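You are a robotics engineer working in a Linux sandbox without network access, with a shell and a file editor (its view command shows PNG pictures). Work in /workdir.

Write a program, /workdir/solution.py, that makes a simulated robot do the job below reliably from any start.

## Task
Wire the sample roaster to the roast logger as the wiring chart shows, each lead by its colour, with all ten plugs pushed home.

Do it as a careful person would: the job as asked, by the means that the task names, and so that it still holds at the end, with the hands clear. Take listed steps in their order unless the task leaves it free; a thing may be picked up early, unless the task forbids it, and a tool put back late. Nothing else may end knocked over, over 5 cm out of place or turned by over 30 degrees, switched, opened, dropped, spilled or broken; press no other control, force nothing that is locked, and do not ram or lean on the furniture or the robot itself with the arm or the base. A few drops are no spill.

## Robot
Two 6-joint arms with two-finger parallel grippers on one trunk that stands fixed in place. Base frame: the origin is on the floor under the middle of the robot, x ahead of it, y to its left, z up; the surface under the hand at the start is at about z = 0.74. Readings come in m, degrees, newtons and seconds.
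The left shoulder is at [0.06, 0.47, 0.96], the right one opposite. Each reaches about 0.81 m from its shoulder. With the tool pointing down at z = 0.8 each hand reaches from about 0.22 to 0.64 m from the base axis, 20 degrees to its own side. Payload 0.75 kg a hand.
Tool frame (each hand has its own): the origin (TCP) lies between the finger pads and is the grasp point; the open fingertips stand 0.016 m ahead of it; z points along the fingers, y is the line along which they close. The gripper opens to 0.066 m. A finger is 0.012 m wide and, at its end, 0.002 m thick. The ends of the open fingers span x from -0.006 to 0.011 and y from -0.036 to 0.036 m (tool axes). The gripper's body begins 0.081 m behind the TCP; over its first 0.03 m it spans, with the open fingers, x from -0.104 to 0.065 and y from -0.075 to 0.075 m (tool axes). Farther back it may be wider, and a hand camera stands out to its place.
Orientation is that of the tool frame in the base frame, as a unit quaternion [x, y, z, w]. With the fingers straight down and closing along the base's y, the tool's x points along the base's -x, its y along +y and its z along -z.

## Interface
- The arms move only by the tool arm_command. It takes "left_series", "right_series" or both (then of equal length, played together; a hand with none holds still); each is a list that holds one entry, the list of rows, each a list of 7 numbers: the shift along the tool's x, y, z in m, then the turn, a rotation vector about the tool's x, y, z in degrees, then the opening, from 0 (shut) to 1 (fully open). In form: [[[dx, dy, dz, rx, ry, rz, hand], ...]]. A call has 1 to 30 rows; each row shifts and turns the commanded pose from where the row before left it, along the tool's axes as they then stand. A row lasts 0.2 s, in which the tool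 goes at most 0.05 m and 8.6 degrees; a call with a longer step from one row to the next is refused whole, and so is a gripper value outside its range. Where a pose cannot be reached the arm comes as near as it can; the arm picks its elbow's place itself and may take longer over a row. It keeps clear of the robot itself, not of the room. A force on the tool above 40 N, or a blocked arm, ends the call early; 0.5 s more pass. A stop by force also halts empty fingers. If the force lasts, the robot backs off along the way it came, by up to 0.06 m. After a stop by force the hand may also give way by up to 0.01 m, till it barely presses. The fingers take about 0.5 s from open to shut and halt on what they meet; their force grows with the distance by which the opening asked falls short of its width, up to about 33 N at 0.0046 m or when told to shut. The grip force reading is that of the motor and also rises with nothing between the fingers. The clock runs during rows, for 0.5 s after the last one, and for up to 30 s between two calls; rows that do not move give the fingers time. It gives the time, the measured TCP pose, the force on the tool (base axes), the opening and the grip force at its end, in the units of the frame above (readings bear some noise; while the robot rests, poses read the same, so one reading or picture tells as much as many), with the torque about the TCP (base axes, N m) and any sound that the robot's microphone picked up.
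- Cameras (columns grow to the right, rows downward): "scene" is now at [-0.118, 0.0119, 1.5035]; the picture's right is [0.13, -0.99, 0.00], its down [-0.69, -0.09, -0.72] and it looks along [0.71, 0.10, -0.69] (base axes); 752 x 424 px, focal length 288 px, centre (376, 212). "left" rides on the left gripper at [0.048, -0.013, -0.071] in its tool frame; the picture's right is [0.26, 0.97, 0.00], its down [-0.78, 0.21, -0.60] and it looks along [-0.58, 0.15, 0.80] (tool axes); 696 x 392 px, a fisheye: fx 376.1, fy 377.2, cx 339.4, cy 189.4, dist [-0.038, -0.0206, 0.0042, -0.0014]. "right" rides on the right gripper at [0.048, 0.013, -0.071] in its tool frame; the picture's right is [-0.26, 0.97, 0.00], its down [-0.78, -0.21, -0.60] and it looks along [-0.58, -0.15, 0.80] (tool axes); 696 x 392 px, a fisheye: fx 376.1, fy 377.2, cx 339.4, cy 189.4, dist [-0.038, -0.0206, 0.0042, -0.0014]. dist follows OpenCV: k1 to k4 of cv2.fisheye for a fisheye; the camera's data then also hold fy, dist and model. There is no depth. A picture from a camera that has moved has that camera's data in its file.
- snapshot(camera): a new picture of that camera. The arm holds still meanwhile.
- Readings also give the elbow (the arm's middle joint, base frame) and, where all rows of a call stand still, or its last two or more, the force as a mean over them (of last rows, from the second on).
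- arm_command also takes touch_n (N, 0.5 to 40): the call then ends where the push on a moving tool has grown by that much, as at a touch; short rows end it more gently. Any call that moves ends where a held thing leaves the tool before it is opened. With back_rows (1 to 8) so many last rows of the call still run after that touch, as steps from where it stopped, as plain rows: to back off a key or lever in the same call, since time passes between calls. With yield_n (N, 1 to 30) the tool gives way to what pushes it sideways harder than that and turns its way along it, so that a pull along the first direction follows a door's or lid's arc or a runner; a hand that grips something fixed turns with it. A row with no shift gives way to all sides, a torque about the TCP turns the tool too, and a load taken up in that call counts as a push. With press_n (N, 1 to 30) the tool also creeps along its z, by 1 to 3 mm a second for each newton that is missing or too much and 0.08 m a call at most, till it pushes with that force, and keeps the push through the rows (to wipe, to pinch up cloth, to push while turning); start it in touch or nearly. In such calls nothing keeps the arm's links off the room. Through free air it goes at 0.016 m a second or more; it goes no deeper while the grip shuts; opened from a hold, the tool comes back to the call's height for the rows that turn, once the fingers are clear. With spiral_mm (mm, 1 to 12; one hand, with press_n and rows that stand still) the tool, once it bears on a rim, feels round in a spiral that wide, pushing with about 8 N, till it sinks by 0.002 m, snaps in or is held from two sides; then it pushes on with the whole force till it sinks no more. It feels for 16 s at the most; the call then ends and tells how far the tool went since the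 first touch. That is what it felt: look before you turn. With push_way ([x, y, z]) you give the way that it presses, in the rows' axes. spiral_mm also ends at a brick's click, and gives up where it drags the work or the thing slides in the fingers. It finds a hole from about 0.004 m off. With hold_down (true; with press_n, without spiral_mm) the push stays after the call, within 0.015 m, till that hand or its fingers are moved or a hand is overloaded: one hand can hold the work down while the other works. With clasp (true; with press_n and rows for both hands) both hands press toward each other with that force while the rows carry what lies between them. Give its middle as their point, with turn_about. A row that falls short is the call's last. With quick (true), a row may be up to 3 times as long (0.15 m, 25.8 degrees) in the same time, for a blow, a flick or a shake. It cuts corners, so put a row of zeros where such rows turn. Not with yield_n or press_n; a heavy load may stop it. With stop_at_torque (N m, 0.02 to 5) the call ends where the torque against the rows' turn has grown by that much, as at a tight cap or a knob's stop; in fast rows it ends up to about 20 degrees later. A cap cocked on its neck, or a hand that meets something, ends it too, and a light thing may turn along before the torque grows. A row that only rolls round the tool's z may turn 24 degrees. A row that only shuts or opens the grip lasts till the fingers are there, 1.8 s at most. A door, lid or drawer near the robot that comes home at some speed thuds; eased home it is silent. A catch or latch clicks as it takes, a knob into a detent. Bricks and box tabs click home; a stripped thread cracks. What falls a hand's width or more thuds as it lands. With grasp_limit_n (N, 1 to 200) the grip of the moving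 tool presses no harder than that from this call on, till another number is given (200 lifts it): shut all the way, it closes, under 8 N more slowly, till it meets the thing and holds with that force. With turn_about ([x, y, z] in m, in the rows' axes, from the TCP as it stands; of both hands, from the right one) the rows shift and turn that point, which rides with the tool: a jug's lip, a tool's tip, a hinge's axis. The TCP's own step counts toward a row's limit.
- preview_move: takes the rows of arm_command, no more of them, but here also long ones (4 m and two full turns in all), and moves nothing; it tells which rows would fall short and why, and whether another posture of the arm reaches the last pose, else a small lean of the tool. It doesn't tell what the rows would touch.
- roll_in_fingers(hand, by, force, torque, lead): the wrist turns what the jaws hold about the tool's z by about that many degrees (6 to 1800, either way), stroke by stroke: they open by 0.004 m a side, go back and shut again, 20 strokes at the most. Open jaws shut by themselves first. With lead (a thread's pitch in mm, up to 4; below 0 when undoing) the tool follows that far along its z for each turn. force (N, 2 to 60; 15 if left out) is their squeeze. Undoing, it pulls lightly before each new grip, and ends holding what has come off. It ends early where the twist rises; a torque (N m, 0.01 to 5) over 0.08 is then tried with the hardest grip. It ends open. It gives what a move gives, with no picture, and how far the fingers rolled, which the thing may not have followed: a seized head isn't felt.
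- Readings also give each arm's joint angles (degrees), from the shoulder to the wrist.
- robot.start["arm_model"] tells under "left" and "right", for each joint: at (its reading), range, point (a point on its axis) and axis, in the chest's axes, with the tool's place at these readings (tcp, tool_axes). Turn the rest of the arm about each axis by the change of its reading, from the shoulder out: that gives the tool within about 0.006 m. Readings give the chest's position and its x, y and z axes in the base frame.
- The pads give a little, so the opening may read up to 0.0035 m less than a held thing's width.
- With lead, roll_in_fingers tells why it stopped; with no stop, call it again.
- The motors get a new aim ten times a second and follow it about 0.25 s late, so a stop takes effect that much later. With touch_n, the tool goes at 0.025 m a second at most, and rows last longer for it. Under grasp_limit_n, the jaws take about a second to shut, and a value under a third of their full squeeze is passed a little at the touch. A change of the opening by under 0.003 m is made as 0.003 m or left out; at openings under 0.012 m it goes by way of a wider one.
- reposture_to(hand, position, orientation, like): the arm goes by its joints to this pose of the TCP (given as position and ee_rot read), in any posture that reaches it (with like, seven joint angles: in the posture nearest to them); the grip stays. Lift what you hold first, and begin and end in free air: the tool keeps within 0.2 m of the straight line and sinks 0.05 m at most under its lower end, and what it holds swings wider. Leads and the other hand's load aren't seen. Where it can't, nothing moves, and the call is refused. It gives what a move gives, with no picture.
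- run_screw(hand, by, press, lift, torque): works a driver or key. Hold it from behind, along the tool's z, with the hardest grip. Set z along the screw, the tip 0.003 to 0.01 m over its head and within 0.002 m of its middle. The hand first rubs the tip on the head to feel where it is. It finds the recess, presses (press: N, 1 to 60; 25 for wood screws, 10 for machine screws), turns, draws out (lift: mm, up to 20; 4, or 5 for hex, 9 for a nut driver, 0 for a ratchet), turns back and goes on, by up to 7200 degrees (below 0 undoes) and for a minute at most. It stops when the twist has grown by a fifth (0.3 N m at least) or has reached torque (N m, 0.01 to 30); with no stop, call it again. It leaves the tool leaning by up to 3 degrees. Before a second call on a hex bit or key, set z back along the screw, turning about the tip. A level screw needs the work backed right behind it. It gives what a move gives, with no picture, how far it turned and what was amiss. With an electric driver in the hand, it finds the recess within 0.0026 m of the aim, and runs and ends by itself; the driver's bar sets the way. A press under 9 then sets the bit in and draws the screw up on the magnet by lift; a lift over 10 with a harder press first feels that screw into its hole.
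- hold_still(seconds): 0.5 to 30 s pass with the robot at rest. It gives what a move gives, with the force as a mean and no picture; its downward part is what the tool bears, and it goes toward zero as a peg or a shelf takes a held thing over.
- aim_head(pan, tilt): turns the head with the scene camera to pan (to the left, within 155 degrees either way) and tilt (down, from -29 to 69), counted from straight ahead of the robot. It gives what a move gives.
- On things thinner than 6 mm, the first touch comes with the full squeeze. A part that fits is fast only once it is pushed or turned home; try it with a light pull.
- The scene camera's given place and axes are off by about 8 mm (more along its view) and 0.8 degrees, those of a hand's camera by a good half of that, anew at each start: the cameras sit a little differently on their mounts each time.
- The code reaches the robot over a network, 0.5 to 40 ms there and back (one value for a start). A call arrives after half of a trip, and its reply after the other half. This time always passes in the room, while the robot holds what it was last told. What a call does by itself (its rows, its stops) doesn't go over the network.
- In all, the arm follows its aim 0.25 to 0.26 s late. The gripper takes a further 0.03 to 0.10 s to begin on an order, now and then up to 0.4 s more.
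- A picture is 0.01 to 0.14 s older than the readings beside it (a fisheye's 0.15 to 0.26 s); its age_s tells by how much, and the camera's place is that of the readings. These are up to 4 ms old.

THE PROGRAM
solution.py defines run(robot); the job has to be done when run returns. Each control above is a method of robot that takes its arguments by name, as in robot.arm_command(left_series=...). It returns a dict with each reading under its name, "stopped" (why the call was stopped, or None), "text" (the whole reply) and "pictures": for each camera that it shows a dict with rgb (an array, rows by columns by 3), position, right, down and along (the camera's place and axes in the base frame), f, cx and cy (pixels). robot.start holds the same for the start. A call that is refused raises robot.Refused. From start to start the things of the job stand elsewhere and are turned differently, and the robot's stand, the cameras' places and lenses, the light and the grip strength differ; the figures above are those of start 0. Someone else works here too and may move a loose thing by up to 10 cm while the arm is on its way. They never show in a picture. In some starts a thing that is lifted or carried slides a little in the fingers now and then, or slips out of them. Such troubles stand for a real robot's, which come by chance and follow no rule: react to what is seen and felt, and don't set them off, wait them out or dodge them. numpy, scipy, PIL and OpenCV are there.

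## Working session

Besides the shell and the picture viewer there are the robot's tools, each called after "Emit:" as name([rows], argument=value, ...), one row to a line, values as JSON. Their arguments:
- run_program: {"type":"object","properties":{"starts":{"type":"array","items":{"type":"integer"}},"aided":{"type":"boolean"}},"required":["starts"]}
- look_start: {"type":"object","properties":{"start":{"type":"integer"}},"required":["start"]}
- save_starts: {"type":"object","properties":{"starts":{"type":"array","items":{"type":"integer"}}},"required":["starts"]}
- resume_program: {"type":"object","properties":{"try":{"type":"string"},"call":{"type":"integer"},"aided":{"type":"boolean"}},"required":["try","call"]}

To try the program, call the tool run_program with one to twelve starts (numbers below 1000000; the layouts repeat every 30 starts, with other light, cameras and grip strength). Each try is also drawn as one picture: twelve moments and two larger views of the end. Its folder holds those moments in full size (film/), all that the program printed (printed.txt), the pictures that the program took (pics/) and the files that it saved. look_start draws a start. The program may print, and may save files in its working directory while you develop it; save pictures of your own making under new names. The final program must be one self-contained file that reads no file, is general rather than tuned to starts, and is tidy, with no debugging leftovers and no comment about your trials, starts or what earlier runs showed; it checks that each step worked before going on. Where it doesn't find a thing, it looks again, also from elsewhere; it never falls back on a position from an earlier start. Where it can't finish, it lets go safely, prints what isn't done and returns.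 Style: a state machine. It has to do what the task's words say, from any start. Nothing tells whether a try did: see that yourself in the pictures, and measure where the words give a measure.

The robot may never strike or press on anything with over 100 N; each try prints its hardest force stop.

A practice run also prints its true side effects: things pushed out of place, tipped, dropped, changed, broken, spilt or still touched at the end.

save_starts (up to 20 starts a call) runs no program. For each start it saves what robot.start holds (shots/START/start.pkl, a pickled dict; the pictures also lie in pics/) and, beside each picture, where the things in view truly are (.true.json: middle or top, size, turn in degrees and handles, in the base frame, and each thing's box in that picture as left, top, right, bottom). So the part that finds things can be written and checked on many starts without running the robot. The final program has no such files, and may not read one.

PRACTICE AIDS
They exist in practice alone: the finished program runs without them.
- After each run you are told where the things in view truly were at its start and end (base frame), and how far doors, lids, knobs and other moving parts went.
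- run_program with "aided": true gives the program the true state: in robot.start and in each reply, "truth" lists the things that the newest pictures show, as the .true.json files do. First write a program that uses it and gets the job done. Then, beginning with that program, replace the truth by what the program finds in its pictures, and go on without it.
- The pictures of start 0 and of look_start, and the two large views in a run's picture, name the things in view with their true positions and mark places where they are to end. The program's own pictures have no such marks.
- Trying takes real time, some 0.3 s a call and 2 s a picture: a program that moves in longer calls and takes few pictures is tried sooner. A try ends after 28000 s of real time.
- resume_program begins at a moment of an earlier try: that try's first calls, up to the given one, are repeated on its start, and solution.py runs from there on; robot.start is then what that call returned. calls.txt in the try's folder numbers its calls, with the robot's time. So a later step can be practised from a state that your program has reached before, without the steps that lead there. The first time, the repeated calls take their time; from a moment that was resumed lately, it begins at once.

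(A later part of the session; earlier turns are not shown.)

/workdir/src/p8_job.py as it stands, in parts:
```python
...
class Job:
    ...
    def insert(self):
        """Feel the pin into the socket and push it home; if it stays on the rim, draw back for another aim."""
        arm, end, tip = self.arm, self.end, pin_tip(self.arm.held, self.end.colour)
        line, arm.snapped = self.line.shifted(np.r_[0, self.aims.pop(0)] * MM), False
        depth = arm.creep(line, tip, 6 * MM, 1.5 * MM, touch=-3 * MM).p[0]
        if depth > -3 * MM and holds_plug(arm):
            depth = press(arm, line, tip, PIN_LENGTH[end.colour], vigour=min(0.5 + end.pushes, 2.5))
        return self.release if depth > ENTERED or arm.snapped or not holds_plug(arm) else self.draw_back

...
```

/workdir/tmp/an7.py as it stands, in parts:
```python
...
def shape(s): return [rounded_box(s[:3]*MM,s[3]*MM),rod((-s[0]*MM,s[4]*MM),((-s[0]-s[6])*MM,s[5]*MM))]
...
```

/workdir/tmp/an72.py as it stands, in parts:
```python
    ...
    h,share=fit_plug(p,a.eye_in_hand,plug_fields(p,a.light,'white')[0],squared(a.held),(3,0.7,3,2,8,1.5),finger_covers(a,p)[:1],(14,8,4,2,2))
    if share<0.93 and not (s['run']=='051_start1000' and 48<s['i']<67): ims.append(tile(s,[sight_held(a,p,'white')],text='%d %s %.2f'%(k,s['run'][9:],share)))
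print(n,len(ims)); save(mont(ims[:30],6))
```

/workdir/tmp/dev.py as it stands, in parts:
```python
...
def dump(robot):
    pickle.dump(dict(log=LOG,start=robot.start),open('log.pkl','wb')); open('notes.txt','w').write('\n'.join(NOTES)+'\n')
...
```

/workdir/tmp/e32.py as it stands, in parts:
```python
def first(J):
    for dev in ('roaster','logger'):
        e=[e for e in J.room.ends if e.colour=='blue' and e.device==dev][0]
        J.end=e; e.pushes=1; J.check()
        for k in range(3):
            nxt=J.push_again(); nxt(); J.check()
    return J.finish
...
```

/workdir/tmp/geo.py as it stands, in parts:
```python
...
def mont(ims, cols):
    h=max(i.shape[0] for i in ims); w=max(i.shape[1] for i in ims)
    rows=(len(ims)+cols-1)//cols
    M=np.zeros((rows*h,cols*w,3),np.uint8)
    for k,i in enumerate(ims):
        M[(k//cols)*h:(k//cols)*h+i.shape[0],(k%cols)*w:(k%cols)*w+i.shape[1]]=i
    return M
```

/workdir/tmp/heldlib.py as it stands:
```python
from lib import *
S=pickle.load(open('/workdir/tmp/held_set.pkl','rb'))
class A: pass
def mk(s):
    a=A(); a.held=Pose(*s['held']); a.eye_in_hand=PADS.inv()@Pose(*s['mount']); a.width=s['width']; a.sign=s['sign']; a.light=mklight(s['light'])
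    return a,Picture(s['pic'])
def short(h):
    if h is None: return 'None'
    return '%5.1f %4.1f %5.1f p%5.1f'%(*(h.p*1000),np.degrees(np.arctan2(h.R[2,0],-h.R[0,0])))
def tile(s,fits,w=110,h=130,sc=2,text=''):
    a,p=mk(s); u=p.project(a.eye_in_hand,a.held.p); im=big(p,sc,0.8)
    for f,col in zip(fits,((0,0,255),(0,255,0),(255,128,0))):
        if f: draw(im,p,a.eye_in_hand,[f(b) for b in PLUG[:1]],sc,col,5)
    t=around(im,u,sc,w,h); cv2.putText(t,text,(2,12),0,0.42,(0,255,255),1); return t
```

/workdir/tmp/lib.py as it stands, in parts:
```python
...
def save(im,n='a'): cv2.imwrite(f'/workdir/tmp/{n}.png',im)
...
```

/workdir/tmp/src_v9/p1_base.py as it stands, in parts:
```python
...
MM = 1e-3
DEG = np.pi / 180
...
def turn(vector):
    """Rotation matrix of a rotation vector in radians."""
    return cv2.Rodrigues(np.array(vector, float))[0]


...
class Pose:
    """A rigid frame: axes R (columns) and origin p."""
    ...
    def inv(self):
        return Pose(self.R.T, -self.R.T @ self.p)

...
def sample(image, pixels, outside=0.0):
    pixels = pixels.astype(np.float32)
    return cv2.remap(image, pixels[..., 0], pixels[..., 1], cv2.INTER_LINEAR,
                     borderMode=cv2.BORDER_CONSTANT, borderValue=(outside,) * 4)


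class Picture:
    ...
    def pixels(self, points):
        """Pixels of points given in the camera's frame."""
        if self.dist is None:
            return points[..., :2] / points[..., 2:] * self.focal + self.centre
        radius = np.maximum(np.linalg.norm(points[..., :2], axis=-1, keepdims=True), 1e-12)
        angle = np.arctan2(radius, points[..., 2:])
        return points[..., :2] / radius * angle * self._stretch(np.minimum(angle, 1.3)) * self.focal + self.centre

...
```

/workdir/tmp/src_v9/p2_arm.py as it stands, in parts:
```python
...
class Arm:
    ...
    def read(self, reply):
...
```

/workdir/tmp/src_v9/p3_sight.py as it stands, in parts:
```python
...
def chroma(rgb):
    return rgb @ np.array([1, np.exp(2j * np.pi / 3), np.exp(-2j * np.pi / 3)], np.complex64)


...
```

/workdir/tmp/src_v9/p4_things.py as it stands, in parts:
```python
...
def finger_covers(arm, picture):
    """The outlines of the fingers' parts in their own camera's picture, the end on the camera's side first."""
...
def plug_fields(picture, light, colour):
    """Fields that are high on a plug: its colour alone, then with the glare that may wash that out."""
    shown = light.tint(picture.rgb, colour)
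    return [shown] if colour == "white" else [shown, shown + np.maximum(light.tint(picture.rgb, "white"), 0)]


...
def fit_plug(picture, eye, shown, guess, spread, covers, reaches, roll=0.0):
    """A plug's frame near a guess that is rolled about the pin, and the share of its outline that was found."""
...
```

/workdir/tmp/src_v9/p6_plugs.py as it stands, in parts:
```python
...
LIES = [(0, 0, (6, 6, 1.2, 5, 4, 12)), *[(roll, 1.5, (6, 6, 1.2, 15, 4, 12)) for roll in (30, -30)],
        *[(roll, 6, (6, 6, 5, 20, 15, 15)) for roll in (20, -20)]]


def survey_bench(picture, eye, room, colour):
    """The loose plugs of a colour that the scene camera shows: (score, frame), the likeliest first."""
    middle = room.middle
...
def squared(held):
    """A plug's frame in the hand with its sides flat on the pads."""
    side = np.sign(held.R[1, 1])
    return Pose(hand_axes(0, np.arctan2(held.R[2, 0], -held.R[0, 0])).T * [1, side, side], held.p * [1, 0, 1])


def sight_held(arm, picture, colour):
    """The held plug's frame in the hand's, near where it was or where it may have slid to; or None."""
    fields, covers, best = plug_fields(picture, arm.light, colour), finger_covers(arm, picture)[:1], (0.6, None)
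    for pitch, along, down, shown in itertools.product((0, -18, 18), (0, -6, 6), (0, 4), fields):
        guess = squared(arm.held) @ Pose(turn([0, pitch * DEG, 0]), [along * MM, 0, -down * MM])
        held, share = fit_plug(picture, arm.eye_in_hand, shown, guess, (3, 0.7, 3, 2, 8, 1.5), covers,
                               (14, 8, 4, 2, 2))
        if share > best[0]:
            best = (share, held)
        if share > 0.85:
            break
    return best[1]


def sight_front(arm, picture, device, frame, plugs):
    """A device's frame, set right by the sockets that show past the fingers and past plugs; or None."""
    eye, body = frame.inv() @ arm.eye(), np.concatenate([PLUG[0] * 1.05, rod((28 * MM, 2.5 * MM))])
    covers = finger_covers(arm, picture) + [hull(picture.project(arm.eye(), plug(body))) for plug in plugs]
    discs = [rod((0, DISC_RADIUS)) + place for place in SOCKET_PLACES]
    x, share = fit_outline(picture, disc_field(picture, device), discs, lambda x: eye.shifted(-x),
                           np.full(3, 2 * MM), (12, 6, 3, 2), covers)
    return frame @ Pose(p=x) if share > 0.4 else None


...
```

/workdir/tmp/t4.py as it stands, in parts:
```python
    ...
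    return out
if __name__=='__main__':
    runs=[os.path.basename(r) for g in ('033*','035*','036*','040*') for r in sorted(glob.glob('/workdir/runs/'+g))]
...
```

View /workdir/tmp/a.png

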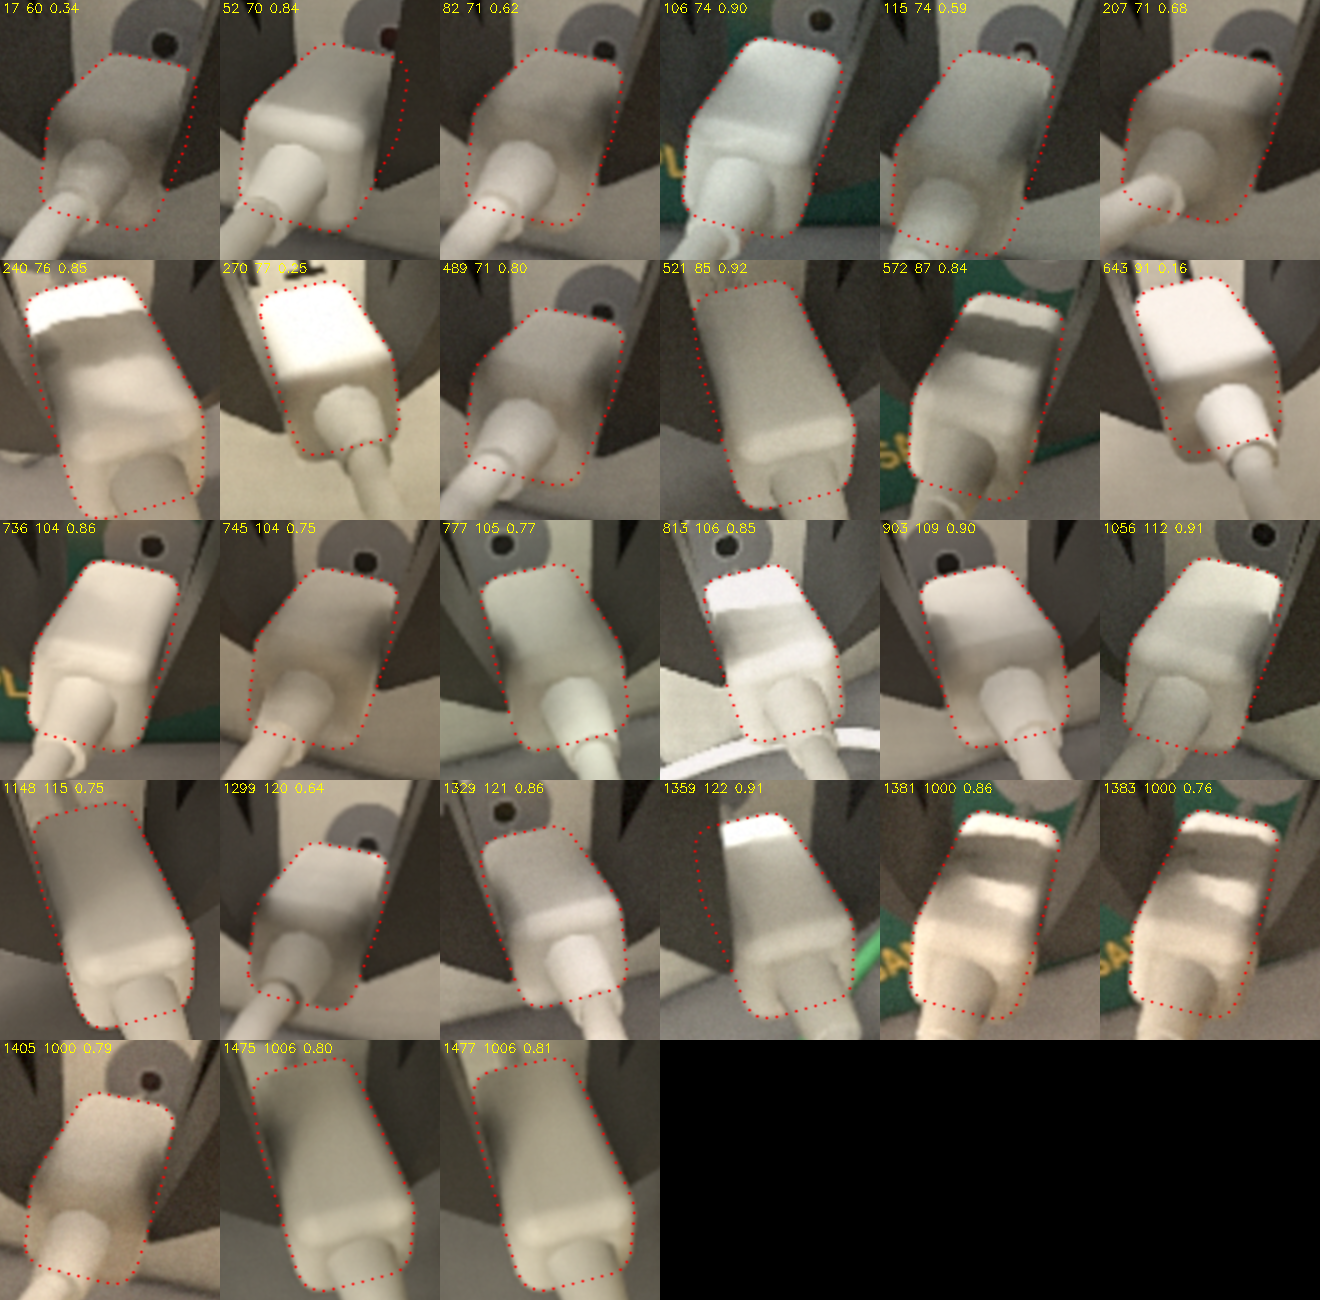

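```bash
cd /workdir/tmp && nproc && cat > an73.py <<'EOF'
from heldlib import *
from multiprocessing import Pool
cv2.setNumThreads(1)
# sequences of looks at one hold
seqs=[]
for k,s in enumerate(S):
    new=s['state']=='grasp' or (s['state']=='draw_back' and abs(s['held'][1][1])>=0 and S[k-1]['state']=='line_up' and s['i']-S[k-1]['i']>1) or k==0 or S[k-1]['run']!=s['run'] or S[k-1]['colour']!=s['colour']
    if new: seqs.append([])
    seqs[-1].append(k)
seqs=[q[:3] for q in seqs if any(S[k]['state']=='line_up' for k in q[:3]) and not (S[q[0]]['run']=='051_start1006' and S[q[0]]['i']<63)]
def gen(fields_of,spread=(3,0.7,3,2,8,1.5),tight=None,slack=0.1):
    def f(arm,picture,colour):
        fields, covers, best = fields_of(picture, arm.light, colour), finger_covers(arm, picture)[:1], (0.6, None)
        for pitch, along, down, shown in itertools.product((0, -18, 18), (0, -6, 6), (0, 4), fields):
            guess = squared(arm.held) @ Pose(turn([0, pitch * DEG, 0]), [along * MM, 0, -down * MM])
            held, share = fit_plug(picture, arm.eye_in_hand, shown, guess, spread, covers,(14, 8, 4, 2, 2))
            if share > best[0]: best = (share, held)
            if share > 0.85: break
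        if tight and best[0]<0.92:
            held, share = fit_plug(picture, arm.eye_in_hand, fields[0], squared(arm.held), tight, covers,(8, 4, 2, 2))
            if share>best[0]-slack: best=(share,held)
        return best
    return f
def logf(picture,light,colour,k=0.5,c=0.15):
    if colour!='white': return plug_fields(picture,light,colour)
    b=picture.rgb/light.grey
    return [(k*np.log(np.maximum(b.min(-1)-np.maximum(np.abs(chroma(b))-0.35,0),0)+c)).astype(np.float32)]
V={'now':gen(plug_fields),'log':gen(logf),'log.8':gen(lambda *a:logf(*a,k=0.8)),'log1.2':gen(lambda *a:logf(*a,k=1.2)),'log.8c.05':gen(lambda *a:logf(*a,k=0.8,c=0.05)),
   'tight':gen(plug_fields,tight=(1,0.5,1,1,1.5,1)),'log.8+tight':gen(lambda *a:logf(*a,k=0.8),tight=(1,0.5,1,1,1.5,1)),'y.3':gen(plug_fields,spread=(3,0.3,3,1,8,0.7))}
def par(h,first):
    d=first.inv()@h; s=np.sign(first.R[1,1]*-1)
    pit=lambda h:np.degrees(np.arctan2(h.R[2,0],-h.R[0,0]))
    return [d.p[0]*1000,-d.p[2]*1000,pit(first)-pit(h)]
def job(arg):
    name,q=arg; out=[]; held=None
    for k in q:
        a,p=mk(S[k])
        if held is None: first=held=squared(a.held)
        a.held=held; share,h=V[name](a,p,S[k]['colour']); held=h or squared(held); out.append(par(held,first)+[share])
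    return out
if __name__=='__main__':
  with Pool() as P:
    for name in sys.argv[1:] or V:
        for white in ((True,False) if name in('now','y.3') else (True,)):
            Q=[q for q in seqs if (S[q[0]]['colour']=='white')==white]
            R=P.map(job,[(name,q) for q in Q]); last=np.array([r[-1] for r in R]); d=np.array([np.subtract(r[-1],r[-2]) for r in R])
            k=[i for i,q in enumerate(Q) if S[q[0]]['run']=='051_start1000' and S[q[0]]['dev']=='roaster']
            rest=np.delete(last,k,0)
            print('%-12s'%name,'white' if white else 'other',len(Q),'mean',rest.mean(0),'sd',rest.std(0)[:3],'step rms',np.sqrt((d**2).mean(0))[:3],'| 1000:',last[k].mean(0) if white else '',flush=True)
EOF
time python3 an73.py
```

```text
2
now          white 102 mean [1.9 0.7 0.4 0.9] sd [1.4 1.  1.9] step rms [1.7 0.6 3.5] | 1000: [4.5 3.  4.1 0.8]
now          other 376 mean [1.5 0.3 0.9 1. ] sd [0.9 1.  1.9] step rms [0.3 0.2 0.6] | 1000: 
log          white 102 mean [1.3 0.4 0.3 0.9] sd [1.4 1.  2.1] step rms [1.2 0.6 1.3] | 1000: [2.8 1.7 3.3 0.8]
log.8        white 102 mean [1.3 0.4 0.2 0.9] sd [1.8 1.1 2.1] step rms [1.6 0.7 1.5] | 1000: [3.9 2.4 3.7 0.8]
log1.2       white 102 mean [1.3 0.4 0.3 0.9] sd [1.6 1.1 2. ] step rms [1.7 0.6 2.5] | 1000: [4.8 3.1 5.  0.9]
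log.8c.05    white 102 mean [1.2 0.4 0.4 0.9] sd [1.5 1.1 2. ] step rms [1.4 0.6 1.6] | 1000: [4.1 2.7 4.8 0.8]
tight        white 102 mean [1.6 0.6 0.2 0.9] sd [1.2 1.1 1.9] step rms [1.2 0.5 0.9] | 1000: [1.9 1.1 1.4 0.8]
log.8+tight  white 102 mean [1.  0.2 0.1 0.9] sd [1.3 1.1 1.9] step rms [1.1 0.4 0.8] | 1000: [ 0.3 -0.1  0.6  0.8]
y.3          white 102 mean [1.7 0.7 0.3 0.9] sd [1.5 1.1 2.1] step rms [1.3 0.6 1.9] | 1000: [2.9 1.8 2.2 0.8]
y.3          other 376 mean [1.4 0.2 0.7 1. ] sd [1.1 1.1 2.1] step rms [0.2 0.1 0.6] | 1000: 
real	8m24.101s
user	14m55.250s
sys	0m22.259s
```

```bash
cd /workdir/tmp && cat > an74.py <<'EOF'
from heldlib import *
import time
for s in [s for s in S if s['run']=='051_start1006' and s['i'] in(24,25,26)]:
    a,p=mk(s); fields,covers=plug_fields(p,a.light,'red'),finger_covers(a,p)[:1]; R=[]; t=time.time()
    for pitch,along,down in itertools.product((0,-18,18,-36,36),(0,-6,6,12,-12),(0,4,-4,8)):
        guess = squared(a.held) @ Pose(turn([0, pitch * DEG, 0]), [along * MM, 0, -down * MM])
        h,share=fit_plug(p,a.eye_in_hand,fields[0],guess,(3,0.7,3,2,8,1.5),covers,(14,8,4,2,2)); R.append((share,pitch,along,down,h))
    R.sort(key=lambda r:-r[0]); print(s['i'],short(a.held),'w',a.width,'t',time.time()-t)
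    for r in R[:14]: print('   %.2f'%r[0],r[1:4],short(r[4]))
save(tile(s,[R[0][4],squared(a.held)],200,200,4))
EOF
python3 an74.py
```

```text
24  -2.0  0.3  12.1 p 34.7 w 0.0128 t 2.4471802711486816
   0.67 (0, 6, -4) -12.4 -0.0  11.4 p 35.4
   0.65 (0, 12, -4) -13.8  0.4  13.4 p 33.7
   0.62 (0, 12, 0) -14.1  0.5  13.9 p 33.4
   0.55 (0, 0, -4)  -8.0 -0.6   7.1 p 32.9
   0.52 (18, 12, -4) -16.8 -0.5  14.9 p 56.4
   0.40 (18, -12, 4)   9.4 -1.0  10.8 p 37.9
   0.40 (-36, 12, -4) -12.0 -0.4  18.2 p -5.1
   0.39 (18, -6, 4)   6.1 -0.6  14.5 p 41.5
   0.38 (36, 12, 4) -11.7 -0.6  23.1 p 62.8
   0.37 (-36, 12, 0) -12.5 -0.3  18.9 p -6.1
   0.37 (-18, 6, -4)  -8.9 -0.1  11.7 p 17.2
   0.37 (0, 0, 8)   5.3  0.4  18.4 p 34.1
   0.37 (-18, 12, -4) -12.9  0.1  16.2 p 17.0
   0.37 (18, 6, -4)  -9.7 -0.1  12.5 p 53.5
25  -2.0  0.0  12.1 p 34.7 w 0.0128 t 1.9397084712982178
   0.69 (0, 6, -4) -12.3 -0.0  11.1 p 35.2
   0.67 (0, 12, -4) -13.8  0.4  13.3 p 33.4
   0.67 (0, 12, 0) -14.2  0.6  14.0 p 32.7
   0.53 (0, 0, -4)  -7.2 -0.5   6.6 p 30.7
   0.52 (18, 12, -4) -16.8 -0.5  14.8 p 56.5
   0.43 (18, -6, 8)   6.5 -0.3  15.1 p 38.8
   0.41 (18, -12, 4)   9.0 -1.0  10.9 p 38.9
   0.40 (-36, 12, -4) -12.4 -0.4  18.5 p -4.6
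   0.39 (18, 0, 8)   3.3  0.0  18.9 p 42.5
   0.38 (-36, 12, 0) -13.0 -0.4  19.3 p -5.3
   0.37 (0, 0, 8)   5.3  0.4  18.4 p 34.2
   0.36 (18, -6, 4)   5.9 -0.6  14.5 p 42.8
   0.36 (0, -6, 8)   8.4  0.0  14.7 p 30.2
   0.35 (-18, 12, -4) -12.9  0.1  16.2 p 16.8
26  -2.0  0.0  12.1 p 34.7 w 0.0128 t 1.8585994243621826
   0.67 (0, 12, -4) -13.6  0.4  13.3 p 33.5
   0.67 (0, 12, 0) -14.1  0.6  14.0 p 32.8
   0.64 (0, 6, -4) -12.1 -0.0  11.1 p 35.2
   0.60 (0, 0, -4)  -8.0 -0.6   7.0 p 32.8
   0.52 (18, 12, -4) -16.7 -0.4  14.8 p 56.4
   0.40 (18, -6, 8)   6.7 -0.3  15.3 p 39.2
   0.39 (-36, 12, -4) -11.8 -0.3  18.1 p -5.7
   0.38 (18, -12, 4)   9.2 -1.0  10.9 p 38.6
   0.38 (18, 0, 8)   3.2 -0.1  19.1 p 42.4
   0.38 (18, -6, 4)   5.8 -0.7  14.8 p 42.9
   0.37 (18, 6, -4)  -9.5 -0.1  12.5 p 53.4
   0.36 (36, 0, -4)  -7.4 -0.3   7.7 p 71.3
   0.36 (-18, 12, -4) -12.7  0.1  16.0 p 16.8
   0.36 (0, -12, 0)  11.7 -0.9   9.4 p 30.1
```

View /workdir/tmp/a.png

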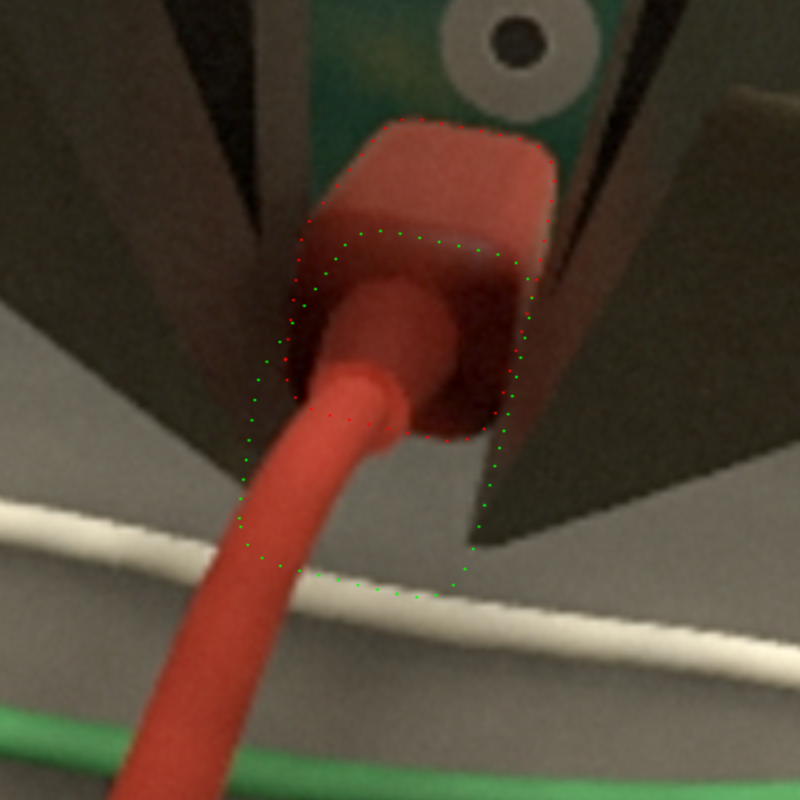

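```bash
cd /workdir && python3 - <<'EOF'
def sub(f, a, b):
    s = open(f).read()
    assert s.count(a) == 1, (f, a, s.count(a))
    open(f, "w").write(s.replace(a, b))
P6="src/p6_plugs.py"; P8="src/p8_job.py"
s=open(P6).read()
a=s.index("def sight_held("); b=s.index("def sight_front(")
s=s[:a]+'''def sight_held(arm, picture, colour):
    """The held plug's frame in the hand's, near where it was or where it may have slid to; or None.

    An outline that is found only in part tells little of distance and pitch, so then the plug is taken to have
    stayed much as it was, if that fits about as well.
    """
    fields, covers = plug_fields(picture, arm.light, colour), finger_covers(arm, picture)[:1]
    eye, was, best = arm.eye_in_hand, squared(arm.held), (None, 0.6)
    for (along, up, pitch), shown in itertools.product(SLIDES, fields):
        guess = was @ Pose(turn([0, pitch * DEG, 0]), [along * MM, 0, up * MM])
        fit = fit_plug(picture, eye, shown, guess, (3, 0.7, 3, 2, 8, 1.5), covers, (14, 8, 4, 2, 2))
        best = max(best, fit, key=lambda fit: fit[1])
        if best[1] > 0.85:
            break
    if best[1] < 0.92:
        stayed, share = fit_plug(picture, eye, fields[0], was, (1, 0.5, 1, 1, 1.5, 1), covers, (8, 4, 2, 2))
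        if share > best[1] - 0.1:
            return stayed
    return best[0]


'''+s[b:]
open(P6,"w").write(s)
sub(P6,'''        *[(roll, 6, (6, 6, 5, 20, 15, 15)) for roll in (20, -20)]]
''','''        *[(roll, 6, (6, 6, 5, 20, 15, 15)) for roll in (20, -20)]]
# How a held plug may have slid, along its pin and upward (mm), and tipped (degrees); the least change first.
SLIDES = sorted(itertools.product((0, -8, 8), (0, -5, 5, -10, 10), (0, -18, 18)),
                key=lambda slide: np.linalg.norm(np.multiply(slide, (1, 1, 0.5))))
''')
EOF
cd tmp && cat > an75.py <<'EOF'
from heldlib import *
from multiprocessing import Pool
cv2.setNumThreads(1)
def pit(h): return np.degrees(np.arctan2(h.R[2,0],-h.R[0,0]))
def plain(k):
    a,p=mk(S[k]); h=sight_held(a,p,S[k]['colour'])
    return None if h is None else (np.linalg.norm((h.p-a.held.p)[[0,2]])*1000,pit(h)-pit(squared(a.held)),h.R,h.p)
def slid(k):
    a,p=mk(S[k]); true=sight_held(a,p,S[k]['colour'])
    if true is None: return None
    r=np.random.default_rng(k); ang=r.uniform(0,2*np.pi); d=r.uniform(5,15); tip=r.normal()*6
    a.held=Pose(true.R@turn([0,tip*DEG,0]),true.p+d*MM*np.array([np.cos(ang),0,np.sin(ang)]))
    h=sight_held(a,p,S[k]['colour']); out=[]
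    for _ in range(2):
        out.append(99 if h is None else np.linalg.norm(h.p-true.p)*1000)
        if h: a.held=h; h=sight_held(a,p,S[k]['colour'])
    return d,np.degrees(ang),tip,*out
if __name__=='__main__':
  with Pool() as P:
    W=[k for k,s in enumerate(S) if s['colour']=='white']
    R=P.map(plain,W); print('white',len(W),'none',[(S[k]['state']) for k,r in zip(W,R) if r is None]); ims=[]
    for k,r in zip(W,R):
        if r and (r[0]>5 or abs(r[1])>8):
            print(k,S[k]['run'],S[k]['i'],S[k]['state'],'%.1f %.1f'%r[:2]); ims.append(tile(S[k],[Pose(*r[2:]),squared(Pose(*S[k]['held']))],text='%d %s'%(k,S[k]['state'])))
    if ims: save(mont(ims[:30],6))
    K=[k for k,s in enumerate(S) if k%13==0 and s['run']!='051_start1006']; R=P.map(slid,K)
    ok=[r for r in R if r]; e=np.array([r[3:] for r in ok]); print('slid',len(ok),np.percentile(e,[50,80,90,95],axis=0).T)
    for k,r in zip(K,R):
        if r and r[4]>3: print(k,S[k]['colour'],S[k]['state'],np.array(r))
EOF
time python3 an75.py
```

```text
white 321 none ['grasp', 'grasp', 'carry', 'grasp', 'grasp', 'grasp', 'grasp']
15 033_start60 63 grasp 11.9 19.8
16 033_start60 64 carry 9.7 1.3
17 033_start60 65 line_up 10.0 1.0
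115 033_start74 63 line_up 7.6 -7.2
174 033_start88 60 grasp 9.4 15.4
175 033_start88 64 grasp 5.7 0.7
205 035_start71 71 grasp 1.3 12.9
270 035_start77 62 line_up 4.4 -24.5
417 035_start84 38 grasp 8.7 20.7
487 036_start71 66 grasp 15.0 18.4
488 036_start71 67 carry 5.5 -0.2
643 036_start91 60 line_up 3.7 -23.4
671 036_start92 57 grasp 7.1 13.3
672 036_start92 58 carry 4.2 -11.5
698 040_start103 38 grasp 5.3 -2.2
766 040_start105 39 grasp 9.9 24.9
767 040_start105 40 carry 7.0 -29.0
992 040_start86 60 carry 5.1 0.6
1021 046_start111 59 grasp 9.3 12.0
1228 046_start118 44 carry 3.6 -11.9
1297 046_start120 61 grasp 7.0 -1.6
1380 051_start1000 44 carry 6.0 -3.6
1382 051_start1000 47 draw_back 5.7 -3.1
1390 051_start1000 59 draw_back 5.1 -1.7
1392 051_start1000 62 draw_back 6.1 -3.0
1394 051_start1000 65 draw_back 6.6 -4.2
1403 051_start1000 89 grasp 7.8 10.1
1404 051_start1000 90 carry 6.5 0.1
1405 051_start1000 91 line_up 7.1 -5.3
slid 110 [[0.9 1.7 2.4 2.8]
 [0.2 0.5 0.8 1.2]]
832 white grasp [  5.4 357.2  13.3   3.8   3.6]
1404 white carry [10.2 76.3 -6.2 11.2 11.2]
real	1m58.242s
user	3m34.812s
sys	0m3.548s
```

View /workdir/tmp/a.png

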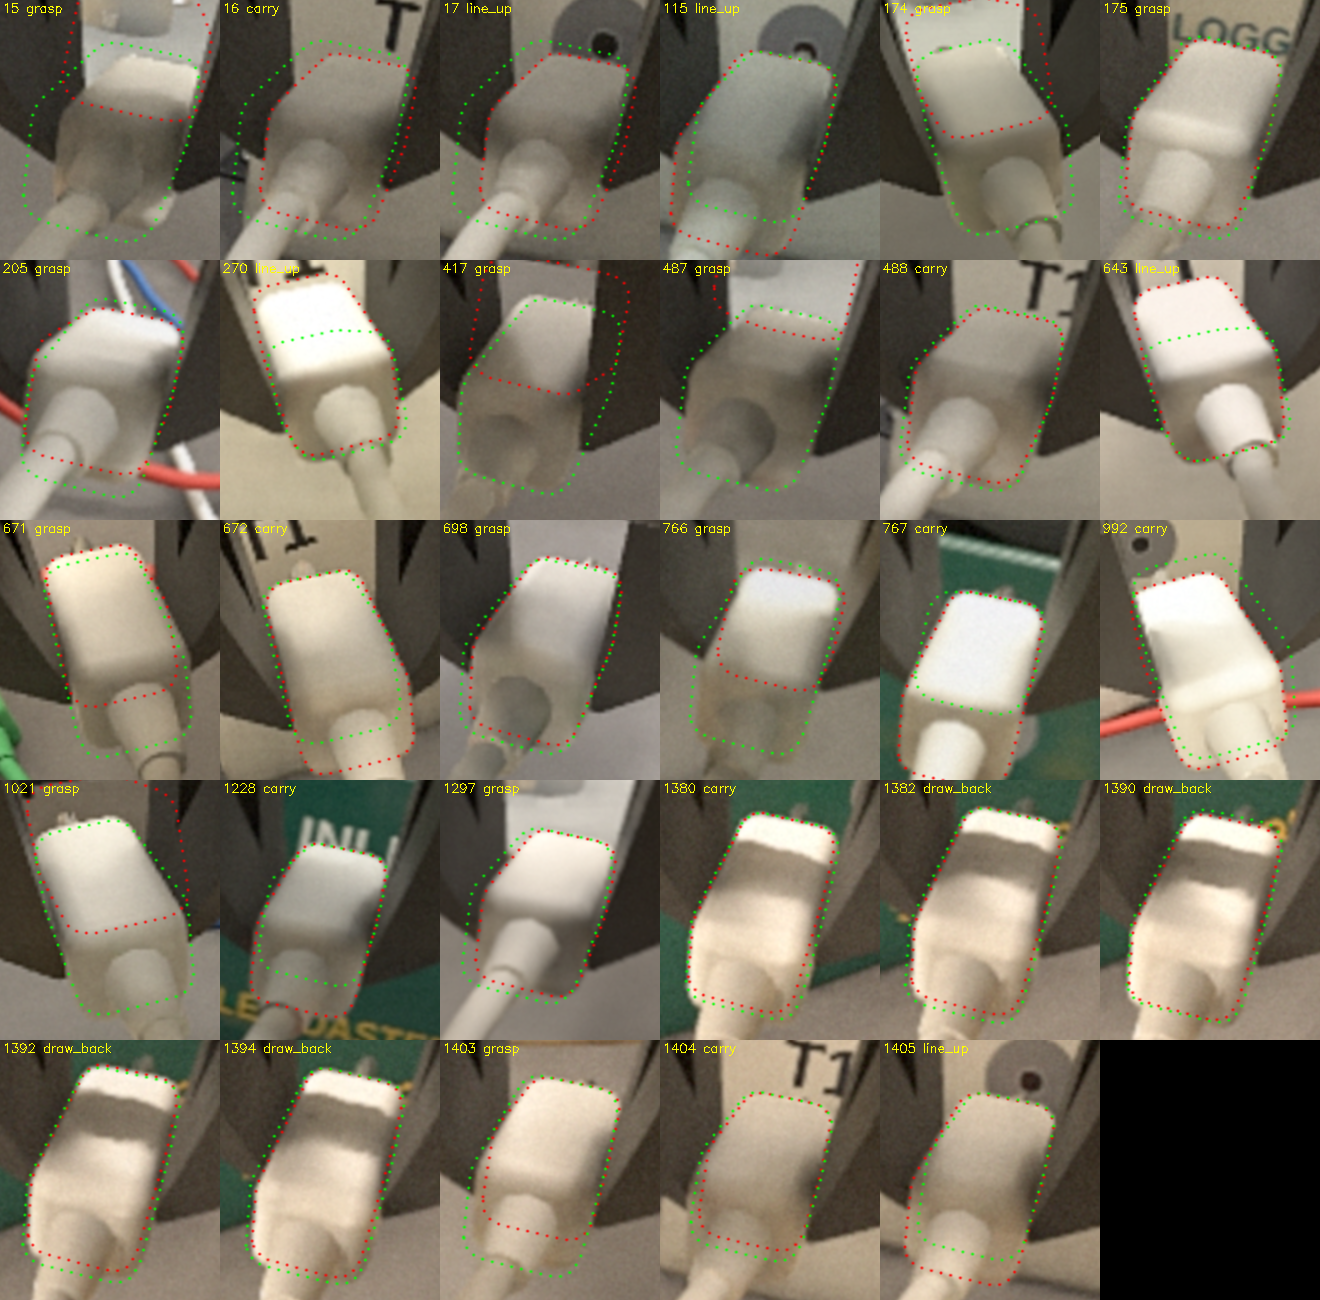

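```bash
cd /workdir/tmp && cat > an76.py <<'EOF'
from heldlib import *
import heldlib, lib
from multiprocessing import Pool
cv2.setNumThreads(1)
first={}
for k,s in enumerate(S):
    new=s['state']=='grasp' or (s['state']=='draw_back' and S[k-1]['state']=='line_up' and s['i']-S[k-1]['i']>1) or k==0 or S[k-1]['run']!=s['run'] or S[k-1]['colour']!=s['colour']
    if new: f=k
    first[k]=f
def pit(h): return np.degrees(np.arctan2(h.R[2,0],-h.R[0,0]))
EITHER=[0.0]
def falling_edges(field, pixels, normals, reach):
    steps = np.arange(-reach - 2, reach + 2.1, 0.5)
    values = sample(field, pixels[:, None] + steps[:, None] * normals[:, None], np.nan)
    fall = ndimage.gaussian_filter1d(np.nan_to_num(values[:, :-4] - values[:, 4:], nan=0.0), 1.0, axis=1)
    if EITHER[0]: fall=np.maximum(fall,-EITHER[0]*fall)
    best = np.clip((fall * (1 - 0.3 * (steps[2:-2] / reach) ** 2)).argmax(1), 1, fall.shape[1] - 2)
    before, peak, after = (fall[np.arange(len(best)), best + k] for k in (-1, 0, 1))
    fine = np.clip(0.5 * (before - after) / np.minimum(before - 2 * peak + after, -1e-6), -1, 1)
    return steps[best + 2] + 0.5 * fine, peak
lib.falling_edges=falling_edges
def logf(picture,light,k,c=0.15):
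    b=picture.rgb/light.grey
    return (k*np.log(np.maximum(b.min(-1)-np.maximum(np.abs(chroma(b))-0.35,0),0)+c)).astype(np.float32)
V={'lin':(0,0),'log.8':(0.8,0),'log1.3':(1.3,0),'log.8e':(0.8,0.7),'log1.3e':(1.3,0.7)}
def job(arg):
    name,k,slide=arg; a,p=mk(S[k]); was=true=squared(Pose(*S[first[k]]['held'])); lg,EITHER[0]=V[name]
    if slide:
        r=np.random.default_rng(k); ang=r.uniform(0,2*np.pi); d=r.uniform(7,14)
        was=Pose(true.R@turn([0,r.normal()*4*DEG,0]),true.p+d*MM*np.array([np.cos(ang),0,np.sin(ang)]))
    f=logf(p,a.light,lg) if lg else plug_fields(p,a.light,'white')[0]; covers=finger_covers(a,p)[:1]; out=[]
    def add(h,share):
        d=true.inv()@h; out.append((share,np.linalg.norm((h.p-was.p)[[0,2]])*1000,pit(h)-pit(was),d.p[0]*1000-1.5,-d.p[2]*1000-0.3,pit(true)-pit(h)-0.9))
    add(*fit_plug(p,a.eye_in_hand,f,was,(1,0.5,1,1,1.5,1),covers,(8,4,2,2)))
    for along,up,pitch in SLIDES:
        add(*fit_plug(p,a.eye_in_hand,f,was@Pose(turn([0,pitch*DEG,0]),[along*MM,0,up*MM]),(3,0.7,3,2,8,1.5),covers,(14,8,4,2,2)))
        if out[-1][0]>0.95: break
    return np.array(out)
if __name__=='__main__':
  W=[k for k,s in enumerate(S) if s['colour']=='white' and k-first[k]<3]; C={}
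  with Pool() as P:
    for name in V:
        C[name]=(P.map(job,[(name,k,0) for k in W]),P.map(job,[(name,k,1) for k in W[::3]]))
        pickle.dump((W,C),open('cands.pkl','wb')); print(name,flush=True)
EOF
time timeout 570 python3 an76.py
```

```text
lin
log.8
log1.3
real	9m30.062s
user	0m0.657s
sys	0m1.900s
```

```bash
cd /workdir && ls && ls src tmp | head -150 && wc -l src/*.py && diff <(cat tmp/src_v9/p6_plugs.py) src/p6_plugs.py
```

```text
build.sh
pics
runs
shots
solution.py
src
start0
tmp
src:
p1_base.py
p2_arm.py
p3_sight.py
p4_things.py
p5_calib.py
p6_plugs.py
p7_chart.py
p8_job.py

tmp:
__pycache__
a.png
an1.pkl
an1.py
an10.py
an11.py
an12.py
an13.py
an14.py
an2.pkl
an2.py
an20.py
an21.py
an22.py
an23.py
an24.py
an25.py
an26.py
an27.py
an28.py
an29.py
an3.py
an30.py
an31.py
an32.py
an4.py
an40.py
an41.py
an42.py
an43.py
an44.py
an5.py
an50.py
an51.py
an52.py
an53.py
an54.py
an55.py
an56.py
an6.py
an60.py
an61.py
an62.py
an63.py
an64.py
an65.py
an66.py
an7.py
an70.py
an71.py
an72.py
an73.py
an74.py
an75.py
an76.py
an8.py
an9.py
b.png
boot.pkl
cals.py
cands.pkl
cock.py
cock2.py
dev.py
e1.py
e10.py
e11.py
e12.py
e2.py
e20.py
e21.py
e22.py
e23.py
e24.py
e25.py
e26.py
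e3.py
e30.py
e31.py
e32.py
e4.py
e5.py
e6.py
e7.py
e8.py
e9.py
ed.py
ed50.py
ed51.py
ed52.py
ed53.py
ed54.py
ed55.py
ed56.py
ed57.py
ed58.py
ed59.py
ed60.py
full.py
geo.py
head.py
held1.py
held_set.pkl
heldlib.py
left0.png
left1.png
left2.png
lib.py
m0.png
m1.png
mkres.py
mont.py
pan.py
plot.py
right0.png
right1.png
right2.png
seat.py
seat2.py
solution_v9.py
src_v0
src_v1
src_v2
src_v3
src_v4
src_v5
src_v6
src_v7
src_v8
src_v9
sum.sh
t1.py
t2.py
t3.py
t4.py
t40.py
t41.py
t42.py
view.py
  123 src/p1_base.py
  233 src/p2_arm.py
  118 src/p3_sight.py
  372 src/p4_things.py
   96 src/p5_calib.py
  313 src/p6_plugs.py
   60 src/p7_chart.py
  358 src/p8_job.py
 1673 total
6a7,9
> # How a held plug may have slid, along its pin and upward (mm), and tipped (degrees); the least change first.
> SLIDES = sorted(itertools.product((0, -8, 8), (0, -5, 5, -10, 10), (0, -18, 18)),
>                 key=lambda slide: np.linalg.norm(np.multiply(slide, (1, 1, 0.5))))
72,80c75,86
<     """The held plug's frame in the hand's, near where it was or where it may have slid to; or None."""
<     fields, covers, best = plug_fields(picture, arm.light, colour), finger_covers(arm, picture)[:1], (0.6, None)
<     for pitch, along, down, shown in itertools.product((0, -18, 18), (0, -6, 6), (0, 4), fields):
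<         guess = squared(arm.held) @ Pose(turn([0, pitch * DEG, 0]), [along * MM, 0, -down * MM])
<         held, share = fit_plug(picture, arm.eye_in_hand, shown, guess, (3, 0.7, 3, 2, 8, 1.5), covers,
<                                (14, 8, 4, 2, 2))
<         if share > best[0]:
<             best = (share, held)
<         if share > 0.85:
---
>     """The held plug's frame in the hand's, near where it was or where it may have slid to; or None.
> 
>     An outline that is found only in part tells little of distance and pitch, so then the plug is taken to have
>     stayed much as it was, if that fits about as well.
>     """
>     fields, covers = plug_fields(picture, arm.light, colour), finger_covers(arm, picture)[:1]
>     eye, was, best = arm.eye_in_hand, squared(arm.held), (None, 0.6)
>     for (along, up, pitch), shown in itertools.product(SLIDES, fields):
>         guess = was @ Pose(turn([0, pitch * DEG, 0]), [along * MM, 0, up * MM])
>         fit = fit_plug(picture, eye, shown, guess, (3, 0.7, 3, 2, 8, 1.5), covers, (14, 8, 4, 2, 2))
>         best = max(best, fit, key=lambda fit: fit[1])
>         if best[1] > 0.85:
82c88,92
<     return best[1]
---
>     if best[1] < 0.92:
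>         stayed, share = fit_plug(picture, eye, fields[0], was, (1, 0.5, 1, 1, 1.5, 1), covers, (8, 4, 2, 2))
>         if share > best[1] - 0.1:
>             return stayed
>     return best[0]
```

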